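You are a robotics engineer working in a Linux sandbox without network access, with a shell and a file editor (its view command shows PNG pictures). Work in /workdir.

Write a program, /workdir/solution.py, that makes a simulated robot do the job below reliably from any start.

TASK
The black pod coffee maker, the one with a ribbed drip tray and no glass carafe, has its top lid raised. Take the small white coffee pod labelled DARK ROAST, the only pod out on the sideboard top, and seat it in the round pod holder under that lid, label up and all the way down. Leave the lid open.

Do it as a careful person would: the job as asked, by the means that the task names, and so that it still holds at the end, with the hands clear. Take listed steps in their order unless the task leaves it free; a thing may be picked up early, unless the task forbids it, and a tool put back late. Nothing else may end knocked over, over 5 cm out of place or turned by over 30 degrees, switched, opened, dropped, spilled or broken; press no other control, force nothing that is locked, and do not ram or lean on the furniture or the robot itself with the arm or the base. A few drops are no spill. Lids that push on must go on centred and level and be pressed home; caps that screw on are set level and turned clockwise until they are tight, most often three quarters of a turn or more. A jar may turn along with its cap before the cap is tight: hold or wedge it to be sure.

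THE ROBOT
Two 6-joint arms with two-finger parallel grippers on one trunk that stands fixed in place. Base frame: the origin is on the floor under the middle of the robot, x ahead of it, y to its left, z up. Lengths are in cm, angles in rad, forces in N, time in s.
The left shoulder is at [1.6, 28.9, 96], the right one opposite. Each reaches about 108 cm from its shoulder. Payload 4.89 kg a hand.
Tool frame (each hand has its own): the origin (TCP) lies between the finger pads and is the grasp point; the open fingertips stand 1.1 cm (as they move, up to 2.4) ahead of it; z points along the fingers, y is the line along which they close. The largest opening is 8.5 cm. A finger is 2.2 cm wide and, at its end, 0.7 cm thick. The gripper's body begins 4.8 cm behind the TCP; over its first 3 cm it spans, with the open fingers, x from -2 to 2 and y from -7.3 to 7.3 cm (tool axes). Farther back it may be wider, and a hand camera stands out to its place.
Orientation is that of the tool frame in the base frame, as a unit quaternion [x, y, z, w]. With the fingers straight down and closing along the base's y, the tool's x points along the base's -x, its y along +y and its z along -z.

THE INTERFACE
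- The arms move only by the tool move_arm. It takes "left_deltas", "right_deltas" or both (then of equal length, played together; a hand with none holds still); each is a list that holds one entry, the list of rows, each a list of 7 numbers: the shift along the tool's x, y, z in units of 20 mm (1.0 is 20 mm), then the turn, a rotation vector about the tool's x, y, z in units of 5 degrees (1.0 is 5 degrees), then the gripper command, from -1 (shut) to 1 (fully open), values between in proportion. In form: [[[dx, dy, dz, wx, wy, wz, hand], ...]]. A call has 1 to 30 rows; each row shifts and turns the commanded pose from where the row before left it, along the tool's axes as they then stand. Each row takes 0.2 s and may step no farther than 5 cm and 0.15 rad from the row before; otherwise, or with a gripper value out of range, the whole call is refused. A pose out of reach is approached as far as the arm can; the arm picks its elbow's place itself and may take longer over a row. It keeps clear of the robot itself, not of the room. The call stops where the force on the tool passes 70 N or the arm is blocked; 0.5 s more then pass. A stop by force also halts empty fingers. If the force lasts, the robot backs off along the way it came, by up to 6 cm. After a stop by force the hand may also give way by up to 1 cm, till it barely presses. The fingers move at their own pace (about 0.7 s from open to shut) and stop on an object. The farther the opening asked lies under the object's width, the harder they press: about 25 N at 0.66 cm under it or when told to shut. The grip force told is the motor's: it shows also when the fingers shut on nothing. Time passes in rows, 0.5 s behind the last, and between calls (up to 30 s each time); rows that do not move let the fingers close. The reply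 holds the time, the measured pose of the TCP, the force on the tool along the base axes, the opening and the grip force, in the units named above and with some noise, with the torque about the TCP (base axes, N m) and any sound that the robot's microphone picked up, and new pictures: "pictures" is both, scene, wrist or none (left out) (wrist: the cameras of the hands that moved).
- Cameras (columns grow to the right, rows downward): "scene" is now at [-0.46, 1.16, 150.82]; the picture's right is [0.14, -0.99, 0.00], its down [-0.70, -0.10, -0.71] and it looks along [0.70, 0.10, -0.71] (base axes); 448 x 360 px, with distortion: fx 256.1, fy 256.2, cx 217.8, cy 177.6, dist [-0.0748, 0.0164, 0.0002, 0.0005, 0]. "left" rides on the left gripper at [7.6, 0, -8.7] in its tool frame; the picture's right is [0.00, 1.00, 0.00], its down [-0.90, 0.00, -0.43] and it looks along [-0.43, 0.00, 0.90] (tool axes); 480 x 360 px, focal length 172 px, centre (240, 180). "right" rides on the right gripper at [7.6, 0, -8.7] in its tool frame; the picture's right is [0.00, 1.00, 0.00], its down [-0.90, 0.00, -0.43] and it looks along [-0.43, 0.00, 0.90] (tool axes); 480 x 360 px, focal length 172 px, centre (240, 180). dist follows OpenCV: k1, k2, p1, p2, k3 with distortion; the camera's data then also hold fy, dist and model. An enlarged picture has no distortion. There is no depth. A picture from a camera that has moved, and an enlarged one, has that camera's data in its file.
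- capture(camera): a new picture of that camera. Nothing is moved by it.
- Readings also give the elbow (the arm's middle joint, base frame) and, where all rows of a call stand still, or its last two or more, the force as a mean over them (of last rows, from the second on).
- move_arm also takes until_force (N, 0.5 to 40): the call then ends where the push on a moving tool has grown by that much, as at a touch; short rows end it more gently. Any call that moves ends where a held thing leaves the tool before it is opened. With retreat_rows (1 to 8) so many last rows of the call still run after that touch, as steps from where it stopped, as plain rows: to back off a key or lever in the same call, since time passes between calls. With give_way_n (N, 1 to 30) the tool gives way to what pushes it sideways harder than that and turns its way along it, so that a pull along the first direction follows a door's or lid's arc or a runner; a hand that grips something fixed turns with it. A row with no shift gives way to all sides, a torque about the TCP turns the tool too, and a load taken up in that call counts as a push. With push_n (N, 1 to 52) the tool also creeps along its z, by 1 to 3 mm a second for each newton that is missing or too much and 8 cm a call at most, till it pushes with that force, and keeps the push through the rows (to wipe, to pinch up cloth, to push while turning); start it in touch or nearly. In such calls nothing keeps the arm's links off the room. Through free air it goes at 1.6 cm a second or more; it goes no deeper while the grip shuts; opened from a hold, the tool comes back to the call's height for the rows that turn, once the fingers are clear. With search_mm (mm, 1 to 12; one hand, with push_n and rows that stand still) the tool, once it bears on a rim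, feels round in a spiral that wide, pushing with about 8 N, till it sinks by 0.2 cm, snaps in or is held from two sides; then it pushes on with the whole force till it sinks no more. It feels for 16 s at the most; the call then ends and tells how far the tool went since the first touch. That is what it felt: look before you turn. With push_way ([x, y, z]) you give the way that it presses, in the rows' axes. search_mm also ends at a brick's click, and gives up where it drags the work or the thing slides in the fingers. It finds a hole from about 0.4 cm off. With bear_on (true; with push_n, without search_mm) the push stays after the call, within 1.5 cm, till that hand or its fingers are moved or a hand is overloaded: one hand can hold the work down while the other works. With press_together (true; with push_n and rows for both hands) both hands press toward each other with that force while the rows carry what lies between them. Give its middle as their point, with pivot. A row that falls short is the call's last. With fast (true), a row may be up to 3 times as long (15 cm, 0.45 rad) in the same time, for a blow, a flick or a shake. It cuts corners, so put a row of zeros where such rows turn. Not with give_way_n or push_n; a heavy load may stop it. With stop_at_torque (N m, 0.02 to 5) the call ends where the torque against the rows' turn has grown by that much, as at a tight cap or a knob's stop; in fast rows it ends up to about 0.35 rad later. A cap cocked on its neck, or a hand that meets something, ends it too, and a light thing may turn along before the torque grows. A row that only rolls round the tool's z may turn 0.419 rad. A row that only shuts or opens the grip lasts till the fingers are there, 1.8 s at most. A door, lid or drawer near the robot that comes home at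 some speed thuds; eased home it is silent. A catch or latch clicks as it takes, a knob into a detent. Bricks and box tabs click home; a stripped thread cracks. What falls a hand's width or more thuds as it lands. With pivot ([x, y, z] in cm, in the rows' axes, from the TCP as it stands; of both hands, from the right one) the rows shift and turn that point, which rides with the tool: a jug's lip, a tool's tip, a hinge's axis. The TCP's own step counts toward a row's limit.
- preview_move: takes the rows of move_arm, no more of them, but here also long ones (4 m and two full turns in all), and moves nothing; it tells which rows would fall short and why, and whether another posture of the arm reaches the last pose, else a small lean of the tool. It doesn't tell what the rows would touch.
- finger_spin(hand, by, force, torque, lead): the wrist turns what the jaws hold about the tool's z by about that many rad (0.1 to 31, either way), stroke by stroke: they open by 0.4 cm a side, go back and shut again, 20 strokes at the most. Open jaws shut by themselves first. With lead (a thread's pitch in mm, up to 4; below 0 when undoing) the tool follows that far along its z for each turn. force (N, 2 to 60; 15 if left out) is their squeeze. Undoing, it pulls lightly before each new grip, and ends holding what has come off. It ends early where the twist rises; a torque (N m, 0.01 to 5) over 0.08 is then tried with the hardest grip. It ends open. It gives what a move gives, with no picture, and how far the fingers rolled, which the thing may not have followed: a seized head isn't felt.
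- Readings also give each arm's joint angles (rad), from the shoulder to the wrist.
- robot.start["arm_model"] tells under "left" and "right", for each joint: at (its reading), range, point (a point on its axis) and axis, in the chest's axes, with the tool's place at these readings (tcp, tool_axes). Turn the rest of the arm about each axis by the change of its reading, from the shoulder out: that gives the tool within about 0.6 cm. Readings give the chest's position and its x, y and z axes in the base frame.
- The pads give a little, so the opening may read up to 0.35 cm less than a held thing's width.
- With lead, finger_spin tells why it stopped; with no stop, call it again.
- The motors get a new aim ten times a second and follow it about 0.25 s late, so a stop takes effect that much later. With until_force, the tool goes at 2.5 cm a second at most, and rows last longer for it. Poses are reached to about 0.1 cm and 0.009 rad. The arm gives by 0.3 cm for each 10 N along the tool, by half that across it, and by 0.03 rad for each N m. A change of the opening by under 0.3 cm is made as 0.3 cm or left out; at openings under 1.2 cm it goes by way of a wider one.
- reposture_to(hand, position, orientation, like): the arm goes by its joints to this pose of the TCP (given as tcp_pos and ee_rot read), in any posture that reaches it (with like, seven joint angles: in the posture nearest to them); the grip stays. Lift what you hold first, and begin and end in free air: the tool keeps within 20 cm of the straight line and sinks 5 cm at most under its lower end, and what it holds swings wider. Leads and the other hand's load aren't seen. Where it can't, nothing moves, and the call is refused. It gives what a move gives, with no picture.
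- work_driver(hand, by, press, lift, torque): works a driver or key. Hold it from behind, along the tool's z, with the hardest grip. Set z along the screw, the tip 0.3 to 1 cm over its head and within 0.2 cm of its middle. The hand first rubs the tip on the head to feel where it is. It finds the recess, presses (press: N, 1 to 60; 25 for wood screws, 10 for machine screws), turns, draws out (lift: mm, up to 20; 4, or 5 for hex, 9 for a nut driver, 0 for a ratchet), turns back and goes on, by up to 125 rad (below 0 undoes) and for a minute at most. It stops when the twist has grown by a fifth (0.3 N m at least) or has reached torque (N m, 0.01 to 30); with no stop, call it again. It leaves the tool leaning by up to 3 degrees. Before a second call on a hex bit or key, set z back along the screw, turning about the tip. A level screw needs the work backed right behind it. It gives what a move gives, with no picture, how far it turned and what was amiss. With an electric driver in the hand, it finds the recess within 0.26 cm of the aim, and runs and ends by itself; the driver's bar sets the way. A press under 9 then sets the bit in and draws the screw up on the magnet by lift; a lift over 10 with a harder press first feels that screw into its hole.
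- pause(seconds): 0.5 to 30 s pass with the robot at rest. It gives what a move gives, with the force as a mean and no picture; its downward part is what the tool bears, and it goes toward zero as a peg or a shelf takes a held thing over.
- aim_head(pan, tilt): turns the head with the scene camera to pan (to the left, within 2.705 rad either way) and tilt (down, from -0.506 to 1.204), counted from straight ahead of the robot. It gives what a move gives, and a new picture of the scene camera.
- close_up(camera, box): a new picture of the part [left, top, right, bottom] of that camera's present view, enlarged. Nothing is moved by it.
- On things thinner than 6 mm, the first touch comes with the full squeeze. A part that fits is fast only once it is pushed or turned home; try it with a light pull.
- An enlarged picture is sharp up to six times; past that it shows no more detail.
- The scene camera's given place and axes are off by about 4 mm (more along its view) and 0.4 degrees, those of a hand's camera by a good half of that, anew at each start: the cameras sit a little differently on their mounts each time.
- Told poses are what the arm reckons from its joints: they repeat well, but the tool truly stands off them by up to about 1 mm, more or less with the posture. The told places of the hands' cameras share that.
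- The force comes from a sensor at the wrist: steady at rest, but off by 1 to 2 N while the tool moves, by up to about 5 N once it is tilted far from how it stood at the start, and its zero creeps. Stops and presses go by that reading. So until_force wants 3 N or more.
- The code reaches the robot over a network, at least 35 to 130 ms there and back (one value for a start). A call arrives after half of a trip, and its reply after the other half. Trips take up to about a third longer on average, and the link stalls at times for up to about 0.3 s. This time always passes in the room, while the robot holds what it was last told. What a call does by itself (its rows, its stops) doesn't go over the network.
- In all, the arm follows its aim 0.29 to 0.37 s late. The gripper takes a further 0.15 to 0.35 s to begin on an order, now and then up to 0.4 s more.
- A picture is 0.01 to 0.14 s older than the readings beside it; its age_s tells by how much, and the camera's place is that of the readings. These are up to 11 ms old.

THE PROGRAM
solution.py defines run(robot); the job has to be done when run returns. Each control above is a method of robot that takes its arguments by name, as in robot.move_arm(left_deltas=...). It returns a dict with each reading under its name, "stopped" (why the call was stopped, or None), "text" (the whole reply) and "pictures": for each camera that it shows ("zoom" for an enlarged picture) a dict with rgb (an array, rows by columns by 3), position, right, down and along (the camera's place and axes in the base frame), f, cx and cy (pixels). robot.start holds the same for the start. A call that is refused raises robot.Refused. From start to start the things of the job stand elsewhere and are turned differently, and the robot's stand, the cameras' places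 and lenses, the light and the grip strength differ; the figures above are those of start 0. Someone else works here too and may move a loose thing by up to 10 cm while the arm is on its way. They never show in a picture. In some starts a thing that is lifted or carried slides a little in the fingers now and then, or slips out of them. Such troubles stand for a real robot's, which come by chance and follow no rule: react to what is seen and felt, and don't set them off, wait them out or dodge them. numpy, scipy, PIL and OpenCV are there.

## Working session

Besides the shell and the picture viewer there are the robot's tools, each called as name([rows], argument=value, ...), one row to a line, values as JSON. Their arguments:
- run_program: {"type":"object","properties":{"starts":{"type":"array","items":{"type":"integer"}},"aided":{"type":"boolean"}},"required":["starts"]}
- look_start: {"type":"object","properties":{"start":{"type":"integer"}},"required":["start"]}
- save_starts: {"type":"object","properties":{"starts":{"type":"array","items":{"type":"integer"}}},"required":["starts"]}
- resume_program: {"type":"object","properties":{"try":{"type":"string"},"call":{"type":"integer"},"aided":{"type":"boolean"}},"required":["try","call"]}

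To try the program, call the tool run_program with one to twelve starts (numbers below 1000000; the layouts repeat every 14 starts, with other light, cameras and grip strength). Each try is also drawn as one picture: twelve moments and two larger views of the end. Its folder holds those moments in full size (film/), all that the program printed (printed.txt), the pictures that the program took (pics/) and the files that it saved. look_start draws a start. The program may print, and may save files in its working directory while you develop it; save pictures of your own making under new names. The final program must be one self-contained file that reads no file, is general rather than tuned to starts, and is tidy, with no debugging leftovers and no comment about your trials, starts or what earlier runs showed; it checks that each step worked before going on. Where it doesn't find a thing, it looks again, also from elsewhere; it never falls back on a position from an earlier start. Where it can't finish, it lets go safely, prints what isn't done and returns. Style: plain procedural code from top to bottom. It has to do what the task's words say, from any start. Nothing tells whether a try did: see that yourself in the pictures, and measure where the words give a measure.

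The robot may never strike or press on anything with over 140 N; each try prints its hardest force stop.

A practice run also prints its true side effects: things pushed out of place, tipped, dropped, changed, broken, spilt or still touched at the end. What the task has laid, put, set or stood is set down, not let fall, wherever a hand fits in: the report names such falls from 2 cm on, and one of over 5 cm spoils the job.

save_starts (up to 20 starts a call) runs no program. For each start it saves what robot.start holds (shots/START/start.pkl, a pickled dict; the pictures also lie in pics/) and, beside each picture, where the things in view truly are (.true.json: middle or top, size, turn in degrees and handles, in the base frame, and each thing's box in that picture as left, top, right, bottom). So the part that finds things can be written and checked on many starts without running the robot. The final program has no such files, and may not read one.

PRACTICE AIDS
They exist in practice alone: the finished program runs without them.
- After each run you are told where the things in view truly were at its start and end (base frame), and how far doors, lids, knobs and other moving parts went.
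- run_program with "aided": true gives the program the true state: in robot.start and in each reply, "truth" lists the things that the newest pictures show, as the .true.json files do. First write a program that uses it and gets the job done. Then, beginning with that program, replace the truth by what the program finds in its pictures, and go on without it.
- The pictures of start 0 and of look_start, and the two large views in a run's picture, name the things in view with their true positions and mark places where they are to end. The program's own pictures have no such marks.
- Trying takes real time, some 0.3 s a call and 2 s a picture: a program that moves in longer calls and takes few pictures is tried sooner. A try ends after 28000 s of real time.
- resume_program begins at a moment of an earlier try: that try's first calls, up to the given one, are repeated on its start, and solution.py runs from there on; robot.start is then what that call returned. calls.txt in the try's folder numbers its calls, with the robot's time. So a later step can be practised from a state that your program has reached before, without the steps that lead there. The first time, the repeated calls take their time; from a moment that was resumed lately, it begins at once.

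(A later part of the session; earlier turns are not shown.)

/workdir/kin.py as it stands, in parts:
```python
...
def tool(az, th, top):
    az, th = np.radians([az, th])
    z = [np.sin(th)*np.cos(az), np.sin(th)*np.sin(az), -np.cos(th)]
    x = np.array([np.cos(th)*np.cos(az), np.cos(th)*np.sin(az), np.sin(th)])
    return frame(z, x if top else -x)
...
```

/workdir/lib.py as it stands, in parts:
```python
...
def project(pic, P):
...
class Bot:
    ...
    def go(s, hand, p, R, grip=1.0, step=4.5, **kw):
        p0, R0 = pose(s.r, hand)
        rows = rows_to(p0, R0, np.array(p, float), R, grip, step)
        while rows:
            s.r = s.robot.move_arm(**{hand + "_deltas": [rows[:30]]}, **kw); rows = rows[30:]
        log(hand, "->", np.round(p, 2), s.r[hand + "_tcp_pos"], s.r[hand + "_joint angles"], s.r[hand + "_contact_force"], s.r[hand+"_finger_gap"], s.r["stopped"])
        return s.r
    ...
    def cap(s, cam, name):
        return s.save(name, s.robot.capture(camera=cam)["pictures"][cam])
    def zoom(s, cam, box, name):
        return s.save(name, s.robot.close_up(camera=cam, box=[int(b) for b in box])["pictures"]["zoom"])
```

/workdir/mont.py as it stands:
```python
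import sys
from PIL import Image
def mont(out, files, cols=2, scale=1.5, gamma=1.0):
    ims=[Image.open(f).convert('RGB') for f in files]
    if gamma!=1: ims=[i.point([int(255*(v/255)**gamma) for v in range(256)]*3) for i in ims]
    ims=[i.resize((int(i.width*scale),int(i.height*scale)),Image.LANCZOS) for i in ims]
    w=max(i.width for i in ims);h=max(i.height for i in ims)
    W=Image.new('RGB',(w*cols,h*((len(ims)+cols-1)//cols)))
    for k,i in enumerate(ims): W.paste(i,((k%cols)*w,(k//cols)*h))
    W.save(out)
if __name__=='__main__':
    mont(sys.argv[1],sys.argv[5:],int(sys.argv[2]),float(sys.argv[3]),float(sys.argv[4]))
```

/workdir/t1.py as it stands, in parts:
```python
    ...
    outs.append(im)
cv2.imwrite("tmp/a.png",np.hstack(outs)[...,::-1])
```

run_program(starts=[0,1,2,4,5,6,7,8,9,11,12,13], aided=true)

```text
start 0: the program ran to its end; ended at 36 s after 32 calls; force stops 0; side effects: none; picture: runs/011_start0/film.png
truly, at the start (base frame, cm): coffee pod middle [73.5, -30.1, 72.2], turned 30.0 degrees
truly, at the end (base frame, cm): coffee pod middle [80.1, 32.1, 99.4], turned 72.0 degrees; coffee jar lid middle [75.5, 1.5, 86.6], turned -90.0 degrees; spice jar cap middle [74.0, -10.0, 79.3], turned -90.0 degrees; microwave start button middle [69.7, 64.5, 120.8], slid to -0.0 (shut 0.0, open 0.2)
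truly, parts that move: microwave start button slides from 0 (shut) to 2 (open) mm: -0 at the start, -0 to -0 on the way, -0 at the end; toaster oven door turns from 0 (shut) to 88 (open) degrees: -0 at the start, -0 to -0 on the way, -0 at the end; toaster oven temperature dial turns from 0 (shut) to 270 (open) degrees: 0 at the start, 0 to 0 on the way, 0 at the end; toaster oven timer dial turns from 0 (shut) to 270 (open) degrees: 0 at the start, 0 to 0 on the way, 0 at the end; snack sideboard door turns from 0 (shut) to 105 (open) degrees: 0 at the start, 0 to 0 on the way, 0 at the end; brew switch turns from 0 (shut) to 50 (open) degrees: -0 at the start, -0 to -0 on the way, -0 at the end; filter basket slides from 0 (shut) to 115 (open) mm: 0 at the start, 0 to 0 on the way, 0 at the end; pod coffee maker lid turns from 0 (shut) to 100 (open) degrees: 100 at the start, 100 to 100 on the way, 100 at the end

start 1: the program ran to its end; ended at 35 s after 32 calls; force stops 0; side effects: none; picture: runs/011_start1/film.png
truly, at the start (base frame, cm): coffee pod middle [66.7, -44.8, 72.2], turned -5.0 degrees; cup size dial middle [66.6, 34.0, 91.0], turned to 0.0 degrees (shut 0.0, open 100.0); microwave start button middle [64.7, 54.4, 120.8], slid to -0.0 (shut 0.0, open 0.2)
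truly, at the end (base frame, cm): coffee pod middle [75.0, 22.0, 99.4], turned 36.0 degrees; coffee jar lid middle [70.5, -8.5, 86.6], turned -90.0 degrees; microwave start button middle [64.7, 54.4, 120.8], slid to -0.0 (shut 0.0, open 0.2); microwave stop button middle [64.7, 58.8, 120.8], slid to -0.0 (shut 0.0, open 0.2); microwave time dial middle [63.8, 56.6, 131.4], turned to 0.0 degrees (shut 0.0, open 330.0); spice jar cap middle [69.0, -20.0, 79.3], turned -90.0 degrees; instant coffee jar middle [70.5, -8.5, 78.9], turned -90.0 degrees; frother lid middle [72.0, 7.5, 86.6], turned -90.0 degrees; spice jar middle [69.0, -20.0, 74.9], turned -90.0 degrees
truly, parts that move: cup size dial turns from 0 (shut) to 100 (open) degrees: 0 at the start, 0 to 0 on the way, 0 at the end; microwave start button slides from 0 (shut) to 2 (open) mm: -0 at the start, -0 to -0 on the way, -0 at the end; microwave stop button slides from 0 (shut) to 2 (open) mm: -0 at the start, -0 to -0 on the way, -0 at the end; microwave time dial turns from 0 (shut) to 330 (open) degrees: 0 at the start, 0 to 0 on the way, 0 at the end; toaster oven door turns from 0 (shut) to 88 (open) degrees: -0 at the start, -0 to -0 on the way, -0 at the end; toaster oven temperature dial turns from 0 (shut) to 270 (open) degrees: 0 at the start, 0 to 0 on the way, 0 at the end; toaster oven timer dial turns from 0 (shut) to 270 (open) degrees: 0 at the start, 0 to 0 on the way, 0 at the end; snack sideboard door turns from 0 (shut) to 105 (open) degrees: 0 at the start, 0 to 0 on the way, 0 at the end

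start 2: the program ran to its end; ended at 24 s after 23 calls; force stops 0; side effects: none; picture: runs/011_start2/film.png
truly, at the start (base frame, cm): coffee pod middle [64.9, -22.7, 72.2], turned -169.0 degrees; microwave start button middle [59.7, 59.5, 120.8], slid to -0.0 (shut 0.0, open 0.2)
truly, at the end (base frame, cm): coffee pod middle [71.4, -19.2, 72.2], turned -171.0 degrees; frother lid middle [67.0, 12.5, 86.6], turned -90.0 degrees; pod coffee maker lid middle [86.5, 27.0, 112.9], turned to 100.0 degrees (shut 0.0, open 100.0); cup size dial middle [61.6, 39.0, 91.0], turned to 0.0 degrees (shut 0.0, open 100.0); coffee jar lid middle [65.5, -3.5, 86.6], turned -90.0 degrees; pod coffee maker middle [76.5, 31.5, 85.7], turned -90.0 degrees; frother jug middle [66.2, 10.3, 79.5], turned -110.0 degrees; filter basket middle [83.2, -2.8, 94.6], slid to 0.0 (shut 0.0, open 11.5); microwave start button middle [59.7, 59.5, 120.8], slid to -0.0 (shut 0.0, open 0.2); brew button middle [62.5, 39.0, 83.0], slid to -0.0 (shut 0.0, open 0.2); microwave time dial middle [58.8, 61.7, 131.4], turned to 0.0 degrees (shut 0.0, open 330.0); microwave stop button middle [59.7, 63.9, 120.8], slid to -0.0 (shut 0.0, open 0.2); milk frother base middle [67.0, 12.5, 72.1], turned -90.0 degrees; instant coffee jar middle [65.5, -3.5, 78.9], turned -90.0 degrees; pod coffee maker water tank middle [83.0, 39.0, 87.0], turned 0.0 degrees; coffee carafe middle [82.4, -1.8, 81.7], turned -115.0 degrees
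truly, parts that move: microwave start button slides from 0 (shut) to 2 (open) mm: -0 at the start, -0 to -0 on the way, -0 at the end; cup size dial turns from 0 (shut) to 100 (open) degrees: 0 at the start, 0 to 0 on the way, 0 at the end; toaster oven door turns from 0 (shut) to 88 (open) degrees: -0 at the start, -0 to -0 on the way, -0 at the end; toaster oven temperature dial turns from 0 (shut) to 270 (open) degrees: 0 at the start, 0 to 0 on the way, 0 at the end; microwave time dial turns from 0 (shut) to 330 (open) degrees: 0 at the start, 0 to 0 on the way, 0 at the end; microwave stop button slides from 0 (shut) to 2 (open) mm: -0 at the start, -0 to -0 on the way, -0 at the end; filter basket slides from 0 (shut) to 115 (open) mm: 0 at the start, 0 to 0 on the way, 0 at the end; brew switch turns from 0 (shut) to 50 (open) degrees: -0 at the start, -0 to -0 on the way, -0 at the end

start 4: the program ran to its end; ended at 23 s after 23 calls; force stops 0; side effects: none; picture: runs/011_start4/film.png
truly, at the start (base frame, cm): coffee pod middle [62.3, -41.3, 72.2], turned -176.0 degrees; glass baking dish middle [79.0, -48.0, 103.0], turned -90.0 degrees; toaster oven door middle [66.7, -44.6, 86.9], turned to -0.0 degrees (shut 0.0, open 88.0)
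truly, at the end (base frame, cm): coffee pod middle [63.5, -45.0, 72.2], turned 133.0 degrees; frother lid middle [67.0, 12.5, 86.6], turned -90.0 degrees; pod coffee maker lid middle [86.5, 27.0, 112.9], turned to 100.0 degrees (shut 0.0, open 100.0); cup size dial middle [61.6, 39.0, 91.0], turned to 0.0 degrees (shut 0.0, open 100.0); coffee jar lid middle [65.5, -3.5, 86.6], turned -90.0 degrees; pod coffee maker middle [76.5, 31.5, 85.7], turned -90.0 degrees; frother jug middle [66.2, 10.3, 79.5], turned -110.0 degrees; filter basket middle [83.2, -2.8, 94.6], slid to 0.0 (shut 0.0, open 11.5); microwave start button middle [59.7, 59.5, 120.8], slid to -0.0 (shut 0.0, open 0.2); brew button middle [62.5, 39.0, 83.0], slid to -0.0 (shut 0.0, open 0.2); microwave time dial middle [58.8, 61.7, 131.4], turned to 0.0 degrees (shut 0.0, open 330.0); microwave stop button middle [59.7, 63.9, 120.8], slid to -0.0 (shut 0.0, open 0.2); instant coffee jar middle [65.5, -3.5, 78.9], turned -90.0 degrees; milk frother base middle [67.0, 12.5, 72.1], turned -90.0 degrees; pod coffee maker water tank middle [83.0, 39.0, 87.0], turned 0.0 degrees; coffee carafe middle [82.4, -1.8, 81.7], turned -115.0 degrees
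truly, parts that move: toaster oven door turns from 0 (shut) to 88 (open) degrees: -0 at the start, -0 to -0 on the way, -0 at the end; cup size dial turns from 0 (shut) to 100 (open) degrees: 0 at the start, 0 to 0 on the way, 0 at the end; toaster oven temperature dial turns from 0 (shut) to 270 (open) degrees: 0 at the start, 0 to 0 on the way, 0 at the end; microwave start button slides from 0 (shut) to 2 (open) mm: -0 at the start, -0 to -0 on the way, -0 at the end; microwave time dial turns from 0 (shut) to 330 (open) degrees: 0 at the start, 0 to 0 on the way, 0 at the end; microwave stop button slides from 0 (shut) to 2 (open) mm: -0 at the start, -0 to -0 on the way, -0 at the end; toaster oven timer dial turns from 0 (shut) to 270 (open) degrees: 0 at the start, 0 to 0 on the way, 0 at the end; brew switch turns from 0 (shut) to 50 (open) degrees: -0 at the start, -0 to -0 on the way, -0 at the end

start 5: the program ran to its end; ended at 35 s after 32 calls; force stops 0; side effects: none; picture: runs/011_start5/film.png
truly, at the start (base frame, cm): coffee pod middle [67.9, -34.9, 72.2], turned 9.0 degrees; cup size dial middle [66.6, 34.0, 91.0], turned to 0.0 degrees (shut 0.0, open 100.0); microwave start button middle [64.7, 54.4, 120.8], slid to -0.0 (shut 0.0, open 0.2); pod coffee maker lid middle [91.5, 22.0, 112.9], turned to 100.0 degrees (shut 0.0, open 100.0); microwave stop button middle [64.7, 58.8, 120.8], slid to -0.0 (shut 0.0, open 0.2); brew button middle [67.6, 34.0, 83.0], slid to -0.0 (shut 0.0, open 0.2); frother lid middle [72.0, 7.5, 86.6], turned -90.0 degrees; pod coffee maker middle [81.5, 26.5, 85.7], turned -90.0 degrees
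truly, at the end (base frame, cm): coffee pod middle [75.1, 21.8, 99.4], turned 58.0 degrees; coffee jar lid middle [70.5, -8.5, 86.6], turned -90.0 degrees; microwave start button middle [64.7, 54.4, 120.8], slid to -0.0 (shut 0.0, open 0.2); microwave stop button middle [64.7, 58.8, 120.8], slid to -0.0 (shut 0.0, open 0.2); microwave time dial middle [63.8, 56.6, 131.4], turned to 0.0 degrees (shut 0.0, open 330.0); spice jar cap middle [69.0, -20.0, 79.3], turned -90.0 degrees; instant coffee jar middle [70.5, -8.5, 78.9], turned -90.0 degrees; frother lid middle [72.0, 7.5, 86.6], turned -90.0 degrees; spice jar middle [69.0, -20.0, 74.9], turned -90.0 degrees
truly, parts that move: cup size dial turns from 0 (shut) to 100 (open) degrees: 0 at the start, 0 to 0 on the way, 0 at the end; microwave start button slides from 0 (shut) to 2 (open) mm: -0 at the start, -0 to -0 on the way, -0 at the end; pod coffee maker lid turns from 0 (shut) to 100 (open) degrees: 100 at the start, 100 to 100 on the way, 100 at the end; microwave stop button slides from 0 (shut) to 2 (open) mm: -0 at the start, -0 to -0 on the way, -0 at the end; brew button slides from 0 (shut) to 2 (open) mm: -0 at the start, -0 to -0 on the way, -0 at the end; toaster oven door turns from 0 (shut) to 88 (open) degrees: -0 at the start, -0 to -0 on the way, -0 at the end; microwave time dial turns from 0 (shut) to 330 (open) degrees: 0 at the start, 0 to 0 on the way, 0 at the end; brew switch turns from 0 (shut) to 50 (open) degrees: -0 at the start, -0 to -0 on the way, -0 at the end

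start 6: the program ran to its end; ended at 35 s after 32 calls; force stops 0; side effects: none; picture: runs/011_start6/film.png
truly, at the start (base frame, cm): coffee pod middle [70.9, -21.6, 72.2], turned -171.0 degrees; microwave start button middle [64.7, 59.5, 120.8], slid to -0.0 (shut 0.0, open 0.2); cup size dial middle [66.6, 39.0, 91.0], turned to 0.0 degrees (shut 0.0, open 100.0); microwave time dial middle [63.8, 61.7, 131.4], turned to 0.0 degrees (shut 0.0, open 330.0); microwave stop button middle [64.7, 63.9, 120.8], slid to -0.0 (shut 0.0, open 0.2); pod coffee maker lid middle [91.5, 27.0, 112.9], turned to 100.0 degrees (shut 0.0, open 100.0); brew button middle [67.5, 39.0, 83.0], slid to -0.0 (shut 0.0, open 0.2); frother lid middle [72.0, 12.5, 86.6], turned -90.0 degrees
truly, at the end (base frame, cm): coffee pod middle [75.0, 27.1, 99.4], turned -142.0 degrees; coffee jar lid middle [70.5, -3.5, 86.6], turned -90.0 degrees; microwave start button middle [64.7, 59.5, 120.8], slid to -0.0 (shut 0.0, open 0.2); spice jar cap middle [69.0, -15.0, 79.3], turned -90.0 degrees; microwave time dial middle [63.8, 61.7, 131.4], turned to 0.0 degrees (shut 0.0, open 330.0); microwave stop button middle [64.7, 63.9, 120.8], slid to -0.0 (shut 0.0, open 0.2); instant coffee jar middle [70.5, -3.5, 78.9], turned -90.0 degrees; spice jar middle [69.0, -15.0, 74.9], turned -90.0 degrees
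truly, parts that move: microwave start button slides from 0 (shut) to 2 (open) mm: -0 at the start, -0 to -0 on the way, -0 at the end; cup size dial turns from 0 (shut) to 100 (open) degrees: 0 at the start, 0 to 0 on the way, 0 at the end; microwave time dial turns from 0 (shut) to 330 (open) degrees: 0 at the start, 0 to 0 on the way, 0 at the end; microwave stop button slides from 0 (shut) to 2 (open) mm: -0 at the start, -0 to -0 on the way, -0 at the end; pod coffee maker lid turns from 0 (shut) to 100 (open) degrees: 100 at the start, 100 to 100 on the way, 100 at the end; brew button slides from 0 (shut) to 2 (open) mm: -0 at the start, -0 to -0 on the way, -0 at the end; toaster oven door turns from 0 (shut) to 88 (open) degrees: -0 at the start, -0 to -0 on the way, -0 at the end; filter basket slides from 0 (shut) to 115 (open) mm: 0 at the start, 0 to 0 on the way, 0 at the end

start 7: the program ran to its end; ended at 26 s after 23 calls; force stops 0; side effects: coffee pod on the floor; picture: runs/011_start7/film.png
truly, at the start (base frame, cm): coffee pod middle [70.5, -28.4, 72.2], turned 165.0 degrees; cup size dial middle [66.6, 34.0, 91.0], turned to 0.0 degrees (shut 0.0, open 100.0); pod coffee maker lid middle [91.5, 22.0, 112.9], turned to 100.0 degrees (shut 0.0, open 100.0); frother lid middle [72.0, 7.5, 86.6], turned -90.0 degrees; microwave start button middle [64.7, 54.4, 120.8], slid to -0.0 (shut 0.0, open 0.2); brew button middle [67.6, 34.0, 83.0], slid to -0.0 (shut 0.0, open 0.2); microwave stop button middle [64.7, 58.8, 120.8], slid to -0.0 (shut 0.0, open 0.2); coffee jar lid middle [70.5, -8.5, 86.6], turned -90.0 degrees; pod coffee maker middle [81.5, 26.5, 85.7], turned -90.0 degrees
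truly, at the end (base frame, cm): coffee pod middle [48.0, -9.0, 2.1], turned -87.0 degrees; frother lid middle [72.0, 7.5, 86.6], turned -90.0 degrees; pod coffee maker lid middle [91.5, 22.0, 112.9], turned to 100.0 degrees (shut 0.0, open 100.0); cup size dial middle [66.6, 34.0, 91.0], turned to 0.0 degrees (shut 0.0, open 100.0); coffee jar lid middle [70.5, -8.5, 86.6], turned -90.0 degrees; pod coffee maker middle [81.5, 26.5, 85.7], turned -90.0 degrees; frother jug middle [71.2, 5.3, 79.5], turned -110.0 degrees; filter basket middle [88.2, -7.8, 94.6], slid to 0.0 (shut 0.0, open 11.5); brew button middle [67.6, 34.0, 83.0], slid to -0.0 (shut 0.0, open 0.2); microwave start button middle [64.7, 54.4, 120.8], slid to -0.0 (shut 0.0, open 0.2); milk frother base middle [72.0, 7.5, 72.1], turned -90.0 degrees; instant coffee jar middle [70.5, -8.5, 78.9], turned -90.0 degrees; pod coffee maker water tank middle [88.0, 34.0, 87.0], turned 0.0 degrees; microwave stop button middle [64.7, 58.8, 120.8], slid to -0.0 (shut 0.0, open 0.2); microwave time dial middle [63.8, 56.6, 131.4], turned to 0.0 degrees (shut 0.0, open 330.0); coffee carafe middle [87.4, -6.8, 81.7], turned -115.0 degrees
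truly, parts that move: cup size dial turns from 0 (shut) to 100 (open) degrees: 0 at the start, 0 to 0 on the way, 0 at the end; pod coffee maker lid turns from 0 (shut) to 100 (open) degrees: 100 at the start, 100 to 100 on the way, 100 at the end; microwave start button slides from 0 (shut) to 2 (open) mm: -0 at the start, -0 to -0 on the way, -0 at the end; brew button slides from 0 (shut) to 2 (open) mm: -0 at the start, -0 to -0 on the way, -0 at the end; microwave stop button slides from 0 (shut) to 2 (open) mm: -0 at the start, -0 to -0 on the way, -0 at the end; toaster oven door turns from 0 (shut) to 88 (open) degrees: -0 at the start, -0 to -0 on the way, -0 at the end; microwave time dial turns from 0 (shut) to 330 (open) degrees: 0 at the start, 0 to 0 on the way, 0 at the end; brew switch turns from 0 (shut) to 50 (open) degrees: -0 at the start, -0 to -0 on the way, -0 at the end

start 8: the program ran to its end; ended at 35 s after 32 calls; force stops 0; side effects: none; picture: runs/011_start8/film.png
truly, at the start (base frame, cm): coffee pod middle [67.1, -22.4, 72.2], turned 30.0 degrees; coffee jar lid middle [70.5, 1.5, 86.6], turned -90.0 degrees; toaster oven door middle [71.7, -39.6, 86.9], turned to -0.0 degrees (shut 0.0, open 88.0); glass baking dish middle [84.0, -43.0, 103.0], turned -90.0 degrees; spice jar cap middle [69.0, -10.0, 79.3], turned -90.0 degrees
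truly, at the end (base frame, cm): coffee pod middle [75.1, 32.2, 99.4], turned 72.0 degrees; coffee jar lid middle [70.5, 1.5, 86.6], turned -90.0 degrees; spice jar cap middle [69.0, -10.0, 79.3], turned -90.0 degrees; microwave start button middle [64.7, 64.4, 120.8], slid to -0.0 (shut 0.0, open 0.2); microwave time dial middle [63.8, 66.6, 131.4], turned to 0.0 degrees (shut 0.0, open 330.0); microwave stop button middle [64.7, 68.8, 120.8], slid to -0.0 (shut 0.0, open 0.2); toaster oven door middle [71.7, -39.6, 86.9], turned to -0.0 degrees (shut 0.0, open 88.0); spice jar middle [69.0, -10.0, 74.9], turned -90.0 degrees; instant coffee jar middle [70.5, 1.5, 78.9], turned -90.0 degrees
truly, parts that move: toaster oven door turns from 0 (shut) to 88 (open) degrees: -0 at the start, -0 to -0 on the way, -0 at the end; microwave start button slides from 0 (shut) to 2 (open) mm: -0 at the start, -0 to -0 on the way, -0 at the end; microwave time dial turns from 0 (shut) to 330 (open) degrees: 0 at the start, 0 to 0 on the way, 0 at the end; microwave stop button slides from 0 (shut) to 2 (open) mm: -0 at the start, -0 to -0 on the way, -0 at the end; filter basket slides from 0 (shut) to 115 (open) mm: 0 at the start, 0 to 0 on the way, 0 at the end; toaster oven temperature dial turns from 0 (shut) to 270 (open) degrees: 0 at the start, 0 to 0 on the way, 0 at the end; toaster oven timer dial turns from 0 (shut) to 270 (open) degrees: 0 at the start, 0 to 0 on the way, 0 at the end; brew switch turns from 0 (shut) to 50 (open) degrees: -0 at the start, -0 to -0 on the way, -0 at the end

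start 9: the program ran to its end; ended at 23 s after 23 calls; force stops 0; side effects: none; picture: runs/011_start9/film.png
truly, at the start (base frame, cm): coffee pod middle [71.7, -23.4, 72.2], turned 132.0 degrees; microwave start button middle [64.7, 59.5, 120.8], slid to -0.0 (shut 0.0, open 0.2); cup size dial middle [66.6, 39.0, 91.0], turned to 0.0 degrees (shut 0.0, open 100.0); microwave time dial middle [63.8, 61.7, 131.4], turned to 0.0 degrees (shut 0.0, open 330.0); microwave stop button middle [64.7, 63.9, 120.8], slid to -0.0 (shut 0.0, open 0.2); pod coffee maker lid middle [91.5, 27.0, 112.9], turned to 100.0 degrees (shut 0.0, open 100.0)
truly, at the end (base frame, cm): coffee pod middle [68.6, -21.9, 72.2], turned 135.0 degrees; frother lid middle [72.0, 12.5, 86.6], turned -90.0 degrees; pod coffee maker lid middle [91.5, 27.0, 112.9], turned to 100.0 degrees (shut 0.0, open 100.0); cup size dial middle [66.6, 39.0, 91.0], turned to 0.0 degrees (shut 0.0, open 100.0); coffee jar lid middle [70.5, -3.5, 86.6], turned -90.0 degrees; pod coffee maker middle [81.5, 31.5, 85.7], turned -90.0 degrees; frother jug middle [71.2, 10.3, 79.5], turned -110.0 degrees; filter basket middle [88.2, -2.8, 94.6], slid to 0.0 (shut 0.0, open 11.5); brew button middle [67.5, 39.0, 83.0], slid to -0.0 (shut 0.0, open 0.2); milk frother base middle [72.0, 12.5, 72.1], turned -90.0 degrees; instant coffee jar middle [70.5, -3.5, 78.9], turned -90.0 degrees; pod coffee maker water tank middle [88.0, 39.0, 87.0], turned 0.0 degrees; microwave start button middle [64.7, 59.5, 120.8], slid to -0.0 (shut 0.0, open 0.2); microwave time dial middle [63.8, 61.7, 131.4], turned to 0.0 degrees (shut 0.0, open 330.0); microwave stop button middle [64.7, 63.9, 120.8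], slid to -0.0 (shut 0.0, open 0.2); coffee carafe middle [87.4, -1.8, 81.7], turned -115.0 degrees
truly, parts that move: microwave start button slides from 0 (shut) to 2 (open) mm: -0 at the start, -0 to -0 on the way, -0 at the end; cup size dial turns from 0 (shut) to 100 (open) degrees: 0 at the start, 0 to 0 on the way, 0 at the end; microwave time dial turns from 0 (shut) to 330 (open) degrees: 0 at the start, 0 to 0 on the way, 0 at the end; microwave stop button slides from 0 (shut) to 2 (open) mm: -0 at the start, -0 to -0 on the way, -0 at the end; pod coffee maker lid turns from 0 (shut) to 100 (open) degrees: 100 at the start, 100 to 100 on the way, 100 at the end; toaster oven door turns from 0 (shut) to 88 (open) degrees: -0 at the start, -0 to -0 on the way, -0 at the end; filter basket slides from 0 (shut) to 115 (open) mm: 0 at the start, 0 to 0 on the way, 0 at the end; brew switch turns from 0 (shut) to 50 (open) degrees: -0 at the start, -0 to -0 on the way, -0 at the end

start 11: the program ran to its end; ended at 22 s after 23 calls; force stops 0; side effects: none; picture: runs/011_start11/film.png
truly, at the start (base frame, cm): coffee pod middle [72.9, -22.0, 72.2], turned -171.0 degrees; microwave start button middle [64.7, 59.5, 120.8], slid to -0.0 (shut 0.0, open 0.2); microwave time dial middle [63.8, 61.7, 131.4], turned to 0.0 degrees (shut 0.0, open 330.0); cup size dial middle [66.6, 39.0, 91.0], turned to 0.0 degrees (shut 0.0, open 100.0); microwave stop button middle [64.7, 63.9, 120.8], slid to -0.0 (shut 0.0, open 0.2); coffee jar lid middle [70.5, -3.5, 86.6], turned -90.0 degrees; pod coffee maker lid middle [91.5, 27.0, 112.9], turned to 100.0 degrees (shut 0.0, open 100.0)
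truly, at the end (base frame, cm): coffee pod middle [72.9, -22.0, 72.2], turned -171.0 degrees; frother lid middle [72.0, 12.5, 86.6], turned -90.0 degrees; pod coffee maker lid middle [91.5, 27.0, 112.9], turned to 100.0 degrees (shut 0.0, open 100.0); cup size dial middle [66.6, 39.0, 91.0], turned to 0.0 degrees (shut 0.0, open 100.0); coffee jar lid middle [70.5, -3.5, 86.6], turned -90.0 degrees; pod coffee maker middle [81.5, 31.5, 85.7], turned -90.0 degrees; frother jug middle [71.2, 10.3, 79.5], turned -110.0 degrees; filter basket middle [88.2, -2.8, 94.6], slid to 0.0 (shut 0.0, open 11.5); brew button middle [67.5, 39.0, 83.0], slid to -0.0 (shut 0.0, open 0.2); instant coffee jar middle [70.5, -3.5, 78.9], turned -90.0 degrees; milk frother base middle [72.0, 12.5, 72.1], turned -90.0 degrees; pod coffee maker water tank middle [88.0, 39.0, 87.0], turned 0.0 degrees; microwave start button middle [64.7, 59.5, 120.8], slid to -0.0 (shut 0.0, open 0.2); microwave time dial middle [63.8, 61.7, 131.4], turned to 0.0 degrees (shut 0.0, open 330.0); microwave stop button middle [64.7, 63.9, 120.8], slid to -0.0 (shut 0.0, open 0.2); coffee carafe middle [87.4, -1.8, 81.7], turned -115.0 degrees
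truly, parts that move: microwave start button slides from 0 (shut) to 2 (open) mm: -0 at the start, -0 to -0 on the way, -0 at the end; microwave time dial turns from 0 (shut) to 330 (open) degrees: 0 at the start, 0 to 0 on the way, 0 at the end; cup size dial turns from 0 (shut) to 100 (open) degrees: 0 at the start, 0 to 0 on the way, 0 at the end; microwave stop button slides from 0 (shut) to 2 (open) mm: -0 at the start, -0 to -0 on the way, -0 at the end; pod coffee maker lid turns from 0 (shut) to 100 (open) degrees: 100 at the start, 100 to 100 on the way, 100 at the end; toaster oven door turns from 0 (shut) to 88 (open) degrees: -0 at the start, -0 to -0 on the way, -0 at the end; filter basket slides from 0 (shut) to 115 (open) mm: 0 at the start, 0 to 0 on the way, 0 at the end; brew switch turns from 0 (shut) to 50 (open) degrees: -0 at the start, -0 to -0 on the way, -0 at the end

start 12: the program ran to its end; ended at 35 s after 32 calls; force stops 0; side effects: none; picture: runs/011_start12/film.png
truly, at the start (base frame, cm): coffee pod middle [68.1, -35.0, 72.2], turned -44.0 degrees
truly, at the end (base frame, cm): coffee pod middle [75.1, 22.0, 99.4], turned 0.0 degrees; coffee jar lid middle [70.5, -8.5, 86.6], turned -90.0 degrees; microwave start button middle [64.7, 54.4, 120.8], slid to -0.0 (shut 0.0, open 0.2); microwave stop button middle [64.7, 58.8, 120.8], slid to -0.0 (shut 0.0, open 0.2); microwave time dial middle [63.8, 56.6, 131.4], turned to 0.0 degrees (shut 0.0, open 330.0); spice jar cap middle [69.0, -20.0, 79.3], turned -90.0 degrees; instant coffee jar middle [70.5, -8.5, 78.9], turned -90.0 degrees; frother lid middle [72.0, 7.5, 86.6], turned -90.0 degrees; spice jar middle [69.0, -20.0, 74.9], turned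 -90.0 degrees
truly, parts that move: microwave start button slides from 0 (shut) to 2 (open) mm: -0 at the start, -0 to -0 on the way, -0 at the end; microwave stop button slides from 0 (shut) to 2 (open) mm: -0 at the start, -0 to -0 on the way, -0 at the end; microwave time dial turns from 0 (shut) to 330 (open) degrees: 0 at the start, 0 to 0 on the way, 0 at the end; toaster oven door turns from 0 (shut) to 88 (open) degrees: -0 at the start, -0 to -0 on the way, -0 at the end; toaster oven temperature dial turns from 0 (shut) to 270 (open) degrees: 0 at the start, 0 to 0 on the way, 0 at the end; toaster oven timer dial turns from 0 (shut) to 270 (open) degrees: 0 at the start, 0 to 0 on the way, 0 at the end; filter basket slides from 0 (shut) to 115 (open) mm: 0 at the start, 0 to 0 on the way, 0 at the end; brew switch turns from 0 (shut) to 50 (open) degrees: -0 at the start, -0 to -0 on the way, -0 at the end

start 13: the program ran to its end; ended at 36 s after 32 calls; force stops 0; side effects: none; picture: runs/011_start13/film.png
truly, at the start (base frame, cm): coffee pod middle [73.0, -43.1, 72.2], turned 34.0 degrees
truly, at the end (base frame, cm): coffee pod middle [79.9, 22.1, 99.4], turned 77.0 degrees; coffee jar lid middle [75.5, -8.5, 86.6], turned -90.0 degrees; microwave start button middle [69.7, 54.5, 120.8], slid to -0.0 (shut 0.0, open 0.2); microwave stop button middle [69.7, 58.9, 120.8], slid to -0.0 (shut 0.0, open 0.2); microwave time dial middle [68.8, 56.7, 131.4], turned to 0.0 degrees (shut 0.0, open 330.0); spice jar cap middle [74.0, -20.0, 79.3], turned -90.0 degrees
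truly, parts that move: microwave start button slides from 0 (shut) to 2 (open) mm: -0 at the start, -0 to -0 on the way, -0 at the end; microwave stop button slides from 0 (shut) to 2 (open) mm: -0 at the start, -0 to -0 on the way, -0 at the end; microwave time dial turns from 0 (shut) to 330 (open) degrees: 0 at the start, 0 to 0 on the way, 0 at the end; toaster oven door turns from 0 (shut) to 88 (open) degrees: -0 at the start, -0 to -0 on the way, -0 at the end; toaster oven temperature dial turns from 0 (shut) to 270 (open) degrees: 0 at the start, 0 to 0 on the way, 0 at the end; toaster oven timer dial turns from 0 (shut) to 270 (open) degrees: 0 at the start, 0 to 0 on the way, 0 at the end; snack sideboard door turns from 0 (shut) to 105 (open) degrees: 0 at the start, 0 to 0 on the way, 0 at the end; brew switch turns from 0 (shut) to 50 (open) degrees: -0 at the start, -0 to -0 on the way, -0 at the end
```

```bash
cd /workdir; for i in 2 4 7 9 11; do echo == $i; grep -E "^p|stopped|^lost" runs/011_start$i/log.txt | sed -E 's/\[[-0-9., ]{38,}\]//' | cut -c1-150; done; for i in 0 1 5 6 8 12 13; do echo == $i $(grep -E "^p(4|5|6|7|8|9|11) " runs/011_start$i/log.txt | sed -E 's/.*\], ([0-9]+), .*rel., \[.*, (.*)\]\) gap ([0-9.]+).*/t\1,z\2,g\3/'); done
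```

```text
== 2
p0 ([64.9, -22.7, 72.2], 0, -169.0, 'rel', [29.9, 17.3, -37.8]) gap 8.51 t 3.9
p1 ([64.9, -22.7, 72.2], 0, -169.0, 'rel', [14.1, 0.1, -17.9]) gap 8.51 t 7.5
p2 ([64.9, -22.7, 72.2], 0, -169.0, 'rel', [8.1, 1.7, -7.3]) gap 6.64 t 9.4
p3 ([71.4, -19.2, 72.2], 0, -171.0, 'rel', [7.5, 3.7, -2.5]) gap 6.68 t 13.8
p4 ([71.4, -19.2, 72.2], 0, -171.0, 'rel', [7.3, 3.6, -2.4]) gap 0.0 t 15.7
p5 ([71.4, -19.2, 72.2], 0, -171.0, 'rel', [7.3, 3.7, -5.4]) gap 0.0 t 16.8
p6 ([71.4, -19.2, 72.2], 0, -171.0, 'rel', [9.4, 3.6, -17.8]) gap 0.0 t 18.4
p7 ([71.4, -19.2, 72.2], 0, -171.0, 'rel', [9.4, 1.8, -17.8]) gap 0.0 t 19.5
p8 ([71.4, -19.2, 72.2], 0, -171.0, 'rel', [11.5, -6.2, -35.7]) gap 0.0 t 21.4
p9 ([71.4, -19.2, 72.2], 0, -171.0, 'rel', [9.3, -36.3, -35.8]) gap 0.0 t 23.9
lost ([71.4, -19.2, 72.2], 0, -171.0, 'rel', [9.3, -36.3, -35.8]) gap 0.0 t 23.9
== 4
p0 ([62.3, -41.3, 72.2], 0, -176.0, 'rel', [27.3, -1.3, -37.8]) gap 8.51 t 4.2
p1 ([62.3, -41.3, 72.2], 0, -176.0, 'rel', [14.1, 0.1, -18.0]) gap 8.51 t 7.4
p2 ([62.3, -41.3, 72.2], 0, -176.0, 'rel', [8.4, 0.1, -7.4]) gap 6.63 t 8.9
right -> [ 61.46 -41.3   74.59] [59.82, -41.26, 75.63]  [-2.9, 2.4, -0.8] 6.63 stopped in row 3 (right hand): the force on the tool changed by as much
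p3 ([63.6, -44.9, 72.2], 0, -177.0, 'rel', [3.8, -3.6, -3.4]) gap 6.63 t 12.8
p4 ([63.5, -45.0, 72.2], 0, 133.0, 'rel', [3.6, -3.7, -3.4]) gap 0.0 t 14.9
p5 ([63.5, -45.0, 72.2], 0, 133.0, 'rel', [2.0, -3.7, -5.4]) gap 0.0 t 15.9
p6 ([63.5, -45.0, 72.2], 0, 133.0, 'rel', [1.5, -3.6, -17.8]) gap 0.0 t 17.2
p7 ([63.5, -45.0, 72.2], 0, 133.0, 'rel', [1.5, -24.0, -17.9]) gap 0.0 t 19.0
p8 ([63.5, -45.0, 72.2], 0, 133.0, 'rel', [3.6, -32.0, -35.8]) gap 0.0 t 20.7
p9 ([63.5, -45.0, 72.2], 0, 133.0, 'rel', [1.5, -62.0, -35.8]) gap 0.0 t 23.0
lost ([63.5, -45.0, 72.2], 0, 133.0, 'rel', [1.5, -62.0, -35.8]) gap 0.0 t 23.0
== 7
p0 ([70.5, -28.4, 72.2], 0, 165.0, 'rel', [35.5, 11.6, -37.8]) gap 8.52 t 4.6
p1 ([70.5, -28.4, 72.2], 0, 165.0, 'rel', [14.0, 0.1, -17.9]) gap 8.52 t 8.3
p2 ([70.5, -28.4, 72.2], 0, 165.0, 'rel', [8.2, 1.8, -7.3]) gap 6.6 t 10.3
right -> [ 69.68 -28.57  74.59] [68.41, -28.78, 75.47]  [-3.8, 0.5, 1.2] 6.6 stopped in row 3 (right hand): the force on the tool changed by as much a
p3 ([70.5, -28.4, 72.2], 0, 165.0, 'rel', [2.1, 0.4, -3.3]) gap 6.6 t 14.5
p4 ([70.8, -28.3, 72.2], 0, 166.0, 'rel', [2.4, 0.5, -3.3]) gap 4.68 t 17.0
p5 ([71.1, -28.2, 73.5], 2, 164.0, 'rel', [2.3, 0.4, -3.4]) gap 4.68 t 18.2
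p6 ([70.0, -27.9, 87.2], 2, 166.0, 'rel', [2.5, 0.5, -3.4]) gap 4.56 t 19.7
p7 ([69.5, -25.5, 86.5], 2, 165.0, 'rel', [2.5, 0.5, -3.5]) gap 4.56 t 20.9
right -> [ 65. -18. 108.] [65.6, -20.42, 102.55]  [-2.0, -0.4, 0.8] 0.0 stopped in row 4 (right hand): the held thing left the tool; the commanded pos
p8 ([55.9, -47.2, 30.3], 83, 105.0, 'rel', [-9.7, -26.8, -72.2]) gap 0.0 t 22.6
p9 ([47.5, -6.3, 2.1], 79, -102.0, 'rel', [-19.5, -18.3, -105.8]) gap 0.0 t 25.2
lost ([47.9, -8.0, 2.1], 79, -87.0, 'rel', [-19.1, -20.0, -105.8]) gap 0.0 t 25.2
== 9
p0 ([71.7, -23.4, 72.2], 0, 132.0, 'rel', [36.8, 16.6, -37.8]) gap 8.51 t 4.3
p1 ([71.7, -23.4, 72.2], 0, 132.0, 'rel', [14.1, 0.1, -17.9]) gap 8.51 t 8.0
p2 ([71.7, -23.4, 72.2], 0, 132.0, 'rel', [8.1, 1.7, -7.3]) gap 6.63 t 9.8
right -> [ 70.88 -23.57  74.59] [68.37, -24.15, 76.27]  [0.1, 0.8, -0.7] 6.59 stopped in row 2 (right hand): the force on the tool changed by as much 
p3 ([68.9, -22.4, 72.2], 1, 131.0, 'rel', [0.5, 1.8, -4.1]) gap 6.59 t 13.3
p4 ([69.2, -21.7, 72.2], 1, 133.0, 'rel', [0.7, 2.5, -4.3]) gap 0.0 t 15.3
right -> [ 70.88 -23.57  77.59] [70.8, -23.54, 77.24]  [1.7, -0.2, -1.1] 0.0 stopped in row 1 (right hand): the held thing left the tool; the commande
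p5 ([68.6, -21.9, 72.2], 0, 135.0, 'rel', [-2.2, 1.6, -5.0]) gap 0.0 t 16.4
p6 ([68.6, -21.9, 72.2], 0, 135.0, 'rel', [1.6, 1.7, -17.8]) gap 0.0 t 17.8
p7 ([68.6, -21.9, 72.2], 0, 135.0, 'rel', [1.5, -0.9, -17.9]) gap 0.0 t 18.8
p8 ([68.6, -21.9, 72.2], 0, 135.0, 'rel', [3.7, -8.9, -35.8]) gap 0.0 t 20.7
p9 ([68.6, -21.9, 72.2], 0, 135.0, 'rel', [1.8, -39.0, -35.8]) gap 0.0 t 22.9
lost ([68.6, -21.9, 72.2], 0, 135.0, 'rel', [1.8, -39.0, -35.8]) gap 0.0 t 22.9
== 11
p0 ([72.9, -22.0, 72.2], 0, -171.0, 'rel', [38.0, 18.0, -37.8]) gap 8.51 t 4.1
p1 ([72.9, -22.0, 72.2], 0, -171.0, 'rel', [14.0, 0.2, -17.8]) gap 8.51 t 7.7
p2 ([72.9, -22.0, 72.2], 0, -171.0, 'rel', [8.2, 1.7, -7.3]) gap 6.6 t 9.5
right -> [ 72.08 -22.17  74.59] [68.53, -22.91, 76.94]  [1.4, 2.9, -0.4] 6.6 stopped in row 2 (right hand): the force on the tool changed by as much a
p3 ([72.9, -22.0, 72.2], 0, -171.0, 'rel', [4.4, 0.9, -4.7]) gap 6.6 t 12.5
p4 ([72.9, -22.0, 72.2], 0, -171.0, 'rel', [4.4, 0.9, -4.8]) gap 0.0 t 14.5
p5 ([72.9, -22.0, 72.2], 0, -171.0, 'rel', [0.9, 0.2, -5.4]) gap 0.0 t 15.5
p6 ([72.9, -22.0, 72.2], 0, -171.0, 'rel', [5.9, 0.2, -17.8]) gap 0.0 t 17.0
p7 ([72.9, -22.0, 72.2], 0, -171.0, 'rel', [5.9, -1.0, -17.8]) gap 0.0 t 18.0
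p8 ([72.9, -22.0, 72.2], 0, -171.0, 'rel', [8.0, -9.0, -35.8]) gap 0.0 t 19.8
p9 ([72.9, -22.0, 72.2], 0, -171.0, 'rel', [6.0, -39.0, -35.8]) gap 0.0 t 22.0
lost ([72.9, -22.0, 72.2], 0, -171.0, 'rel', [6.0, -39.0, -35.8]) gap 0.0 t 22.0
== 0 t0,z-2.4,g4.96 t1,z-2.4,g4.96 t2,z-3.2,g4.96 t4,z-3.4,g4.96 t4,z-3.4,g4.96 t4,z-3.4,g4.96 t4,z-3.4,g4.96
== 1 t0,z-2.4,g5.0 t1,z-2.5,g5.0 t1,z-2.4,g5.0 t0,z-2.5,g5.0 t0,z-2.4,g4.97 t0,z-2.4,g4.97 t0,z-2.4,g4.97
== 5 t0,z-2.4,g4.95 t0,z-2.4,g4.95 t0,z-2.5,g4.95 t0,z-2.4,g4.95 t0,z-2.4,g4.95 t0,z-2.5,g4.95 t0,z-2.4,g4.95
== 6 t0,z-2.3,g5.0 t1,z-2.3,g5.0 t0,z-2.4,g5.0 t0,z-2.4,g5.0 t0,z-2.3,g5.0 t1,z-2.4,g5.0 t0,z-2.4,g5.0
== 8 t0,z-2.4,g4.96 t0,z-2.3,g4.99 t1,z-2.4,g4.96 t0,z-2.4,g4.96 t0,z-2.4,g4.96 t0,z-2.4,g4.96 t1,z-2.7,g4.96
== 12 t0,z-2.5,g4.95 t0,z-2.5,g4.95 t0,z-2.8,g4.95 t1,z-3.0,g4.95 t1,z-3.0,g4.95 t1,z-3.0,g4.95 t1,z-3.1,g4.95
== 13 t0,z-2.3,g5.01 t1,z-2.3,g5.01 t1,z-2.3,g5.01 t0,z-2.4,g5.01 t0,z-2.4,g5.01 t0,z-2.3,g5.01 t1,z-2.3,g5.01
```

```bash
cd /workdir; cat > solution.py <<'EOF'
import sys; sys.path.insert(0, "/workdir")
from lib import *
from kin import tool
def run(robot):
    b = Bot(robot)
    b.go("left", [30, 45, 120], tool(0,0,False))
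    b.go("right", [40,-45,110], tool(0,0,False))
    r = robot.aim_head(pan=-0.15, tilt=0.65); sc = r["pictures"]["scene"]
    for name, P, w in [("s0", [72,-22,82], 45), ("s1", [72,-48,86], 60), ("s2", [78,-5,90], 60), ("s3", [75,28,88], 55)]:
        u, v = project(sc, P)[0]
        b.zoom("scene", [u-w, v-w*0.8, u+w, v+w*0.8], name)
    for i,(p,az,th) in enumerate([([52,-22,92],0,35),([70,-15,108],0,5),([56,-8,92],-25,35),([52,-45,92],0,40),([58,-32,82],20,45)]):
        if i==2: b.go("right",[56,-15,108],tool(0,10,False))
        b.go("right", p, tool(az,th,False))
        b.r = robot.pause(seconds=0.5)
        b.cap("right", f"v{i}")
    b.go("right", [52,-25,85], tool(0,40,False))
    b.go("right", [60,-25.3,76.5], tool(0,57,False)); b.r = robot.pause(seconds=0.5)
    pic = b.cap("right","v5"); u,v = project(pic,[66.8,-25.3,72.2])[0]
    b.zoom("right",[u-48,v-36,u+48,v+36],"z5")
    b.go("right", [45,-25,100], tool(0,0,False))
    robot.aim_head(pan=0.0, tilt=-0.4)
EOF
```

```text
(no output)
```

run_program(starts=[3])

```text
start 3: the program ran to its end; ended at 32 s after 30 calls; force stops 0; side effects: none; picture: runs/012_start3/film.png
truly, at the start (base frame, cm): coffee pod middle [66.8, -25.3, 72.2], turned 101.0 degrees; microwave start button middle [64.7, 59.4, 120.8], slid to -0.0 (shut 0.0, open 0.2); cup size dial middle [66.6, 39.0, 91.0], turned to 0.0 degrees (shut 0.0, open 100.0); microwave time dial middle [63.8, 61.6, 131.4], turned to 0.0 degrees (shut 0.0, open 330.0); microwave stop button middle [64.7, 63.8, 120.8], slid to -0.0 (shut 0.0, open 0.2); pod coffee maker lid middle [91.5, 27.0, 112.9], turned to 100.0 degrees (shut 0.0, open 100.0); toaster oven door middle [71.7, -44.6, 86.9], turned to -0.0 degrees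 (shut 0.0, open 88.0); coffee jar lid middle [70.5, -3.5, 86.6], turned -90.0 degrees; glass baking dish middle [84.0, -48.0, 103.0], turned -90.0 degrees; frother lid middle [72.0, 12.5, 86.6], turned -90.0 degrees; brew button middle [67.6, 39.0, 83.0], slid to -0.0 (shut 0.0, open 0.2)
truly, at the end (base frame, cm): coffee pod middle [66.8, -25.3, 72.2], turned 101.0 degrees; spice jar cap middle [69.0, -15.0, 79.3], turned -90.0 degrees; toaster oven door middle [71.7, -44.6, 86.9], turned to -0.0 degrees (shut 0.0, open 88.0); coffee jar lid middle [70.5, -3.5, 86.6], turned -90.0 degrees; spice jar middle [69.0, -15.0, 74.9], turned -90.0 degrees; microwave time dial middle [63.8, 61.6, 131.4], turned to 0.0 degrees (shut 0.0, open 330.0); instant coffee jar middle [70.5, -3.5, 78.9], turned -90.0 degrees; brew switch middle [79.8, -17.5, 80.5], turned to -0.0 degrees (shut 0.0, open 50.0)
truly, parts that move: microwave start button slides from 0 (shut) to 2 (open) mm: -0 at the start, -0 to -0 on the way, -0 at the end; cup size dial turns from 0 (shut) to 100 (open) degrees: 0 at the start, 0 to 0 on the way, 0 at the end; microwave time dial turns from 0 (shut) to 330 (open) degrees: 0 at the start, 0 to 0 on the way, 0 at the end; microwave stop button slides from 0 (shut) to 2 (open) mm: -0 at the start, -0 to -0 on the way, -0 at the end; pod coffee maker lid turns from 0 (shut) to 100 (open) degrees: 100 at the start, 100 to 100 on the way, 100 at the end; toaster oven door turns from 0 (shut) to 88 (open) degrees: -0 at the start, -0 to -0 on the way, -0 at the end; brew button slides from 0 (shut) to 2 (open) mm: -0 at the start, -0 to -0 on the way, -0 at the end; toaster oven temperature dial turns from 0 (shut) to 270 (open) degrees: 0 at the start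, 0 to 0 on the way, 0 at the end
```

```bash
cd /workdir; cat > rect.py <<'EOF'
from lib import *
def rect(pic, fixed, val, ra, rb, s, step=2, gamma=0.5, grid=True):
    """fixed 'x': columns -y, rows -z; 'z': columns -y, rows -x; 'y': columns x, rows -z"""
    if isinstance(pic,str): pic=pickle.load(open(pic,'rb'))
    a=np.arange(ra[0],ra[1],np.sign(ra[1]-ra[0])/s); b=np.arange(rb[0],rb[1],np.sign(rb[1]-rb[0])/s)
    A,B=np.meshgrid(a,b); V=np.full_like(A,val)
    P={'x':(V,A,B),'z':(B,A,V),'y':(A,V,B)}[fixed]
    uv=project(pic,np.stack(P,-1).reshape(-1,3)).reshape(*A.shape,2).astype(np.float32)
    im=cv2.remap(pic["rgb"],uv[...,0]-.5,uv[...,1]-.5,cv2.INTER_CUBIC)
    im=(255*(im/255)**gamma).astype(np.uint8)
    if grid:
        g=im.copy()
        for t in range(int(np.ceil(min(ra))),int(max(ra))+1):
            if t%step==0: u=int(round(abs(t-ra[0])*s)); cv2.line(g,(u,0),(u,5000),(0,255,0),1); cv2.putText(im,str(t),(u,12),0,0.4,(255,0,0),1); cv2.putText(g,str(t),(u,12),0,0.4,(255,0,0),1)
        for t in range(int(np.ceil(min(rb))),int(max(rb))+1):
            if t%step==0: u=int(round(abs(t-rb[0])*s)); cv2.line(g,(0,u),(5000,u),(0,255,0),1); cv2.putText(im,str(t),(0,u),0,0.4,(255,0,0),1); cv2.putText(g,str(t),(0,u),0,0.4,(255,0,0),1)
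        im=cv2.addWeighted(im,0.7,g,0.3,0)
    return im
def out(ims,name='tmp/a.png'):
    h=max(i.shape[0] for i in ims)
    cv2.imwrite(name,np.hstack([np.pad(i,((0,h-i.shape[0]),(0,4),(0,0))) for i in ims])[...,::-1])
EOF
python3 -c "
from rect import *
d='runs/012_start3/'
out([rect(d+'s1.pkl','x',71.0,(-22,-76),(106,66),14), rect(d+'s0.pkl','z',70,(-6,-36),(92,60),18)])
"; python3 mont.py tmp/b.png 3 1.0 0.6 runs/012_start3/{v0,v1,v2,v3,v4,z5}.png
```

```text
(no output)
```

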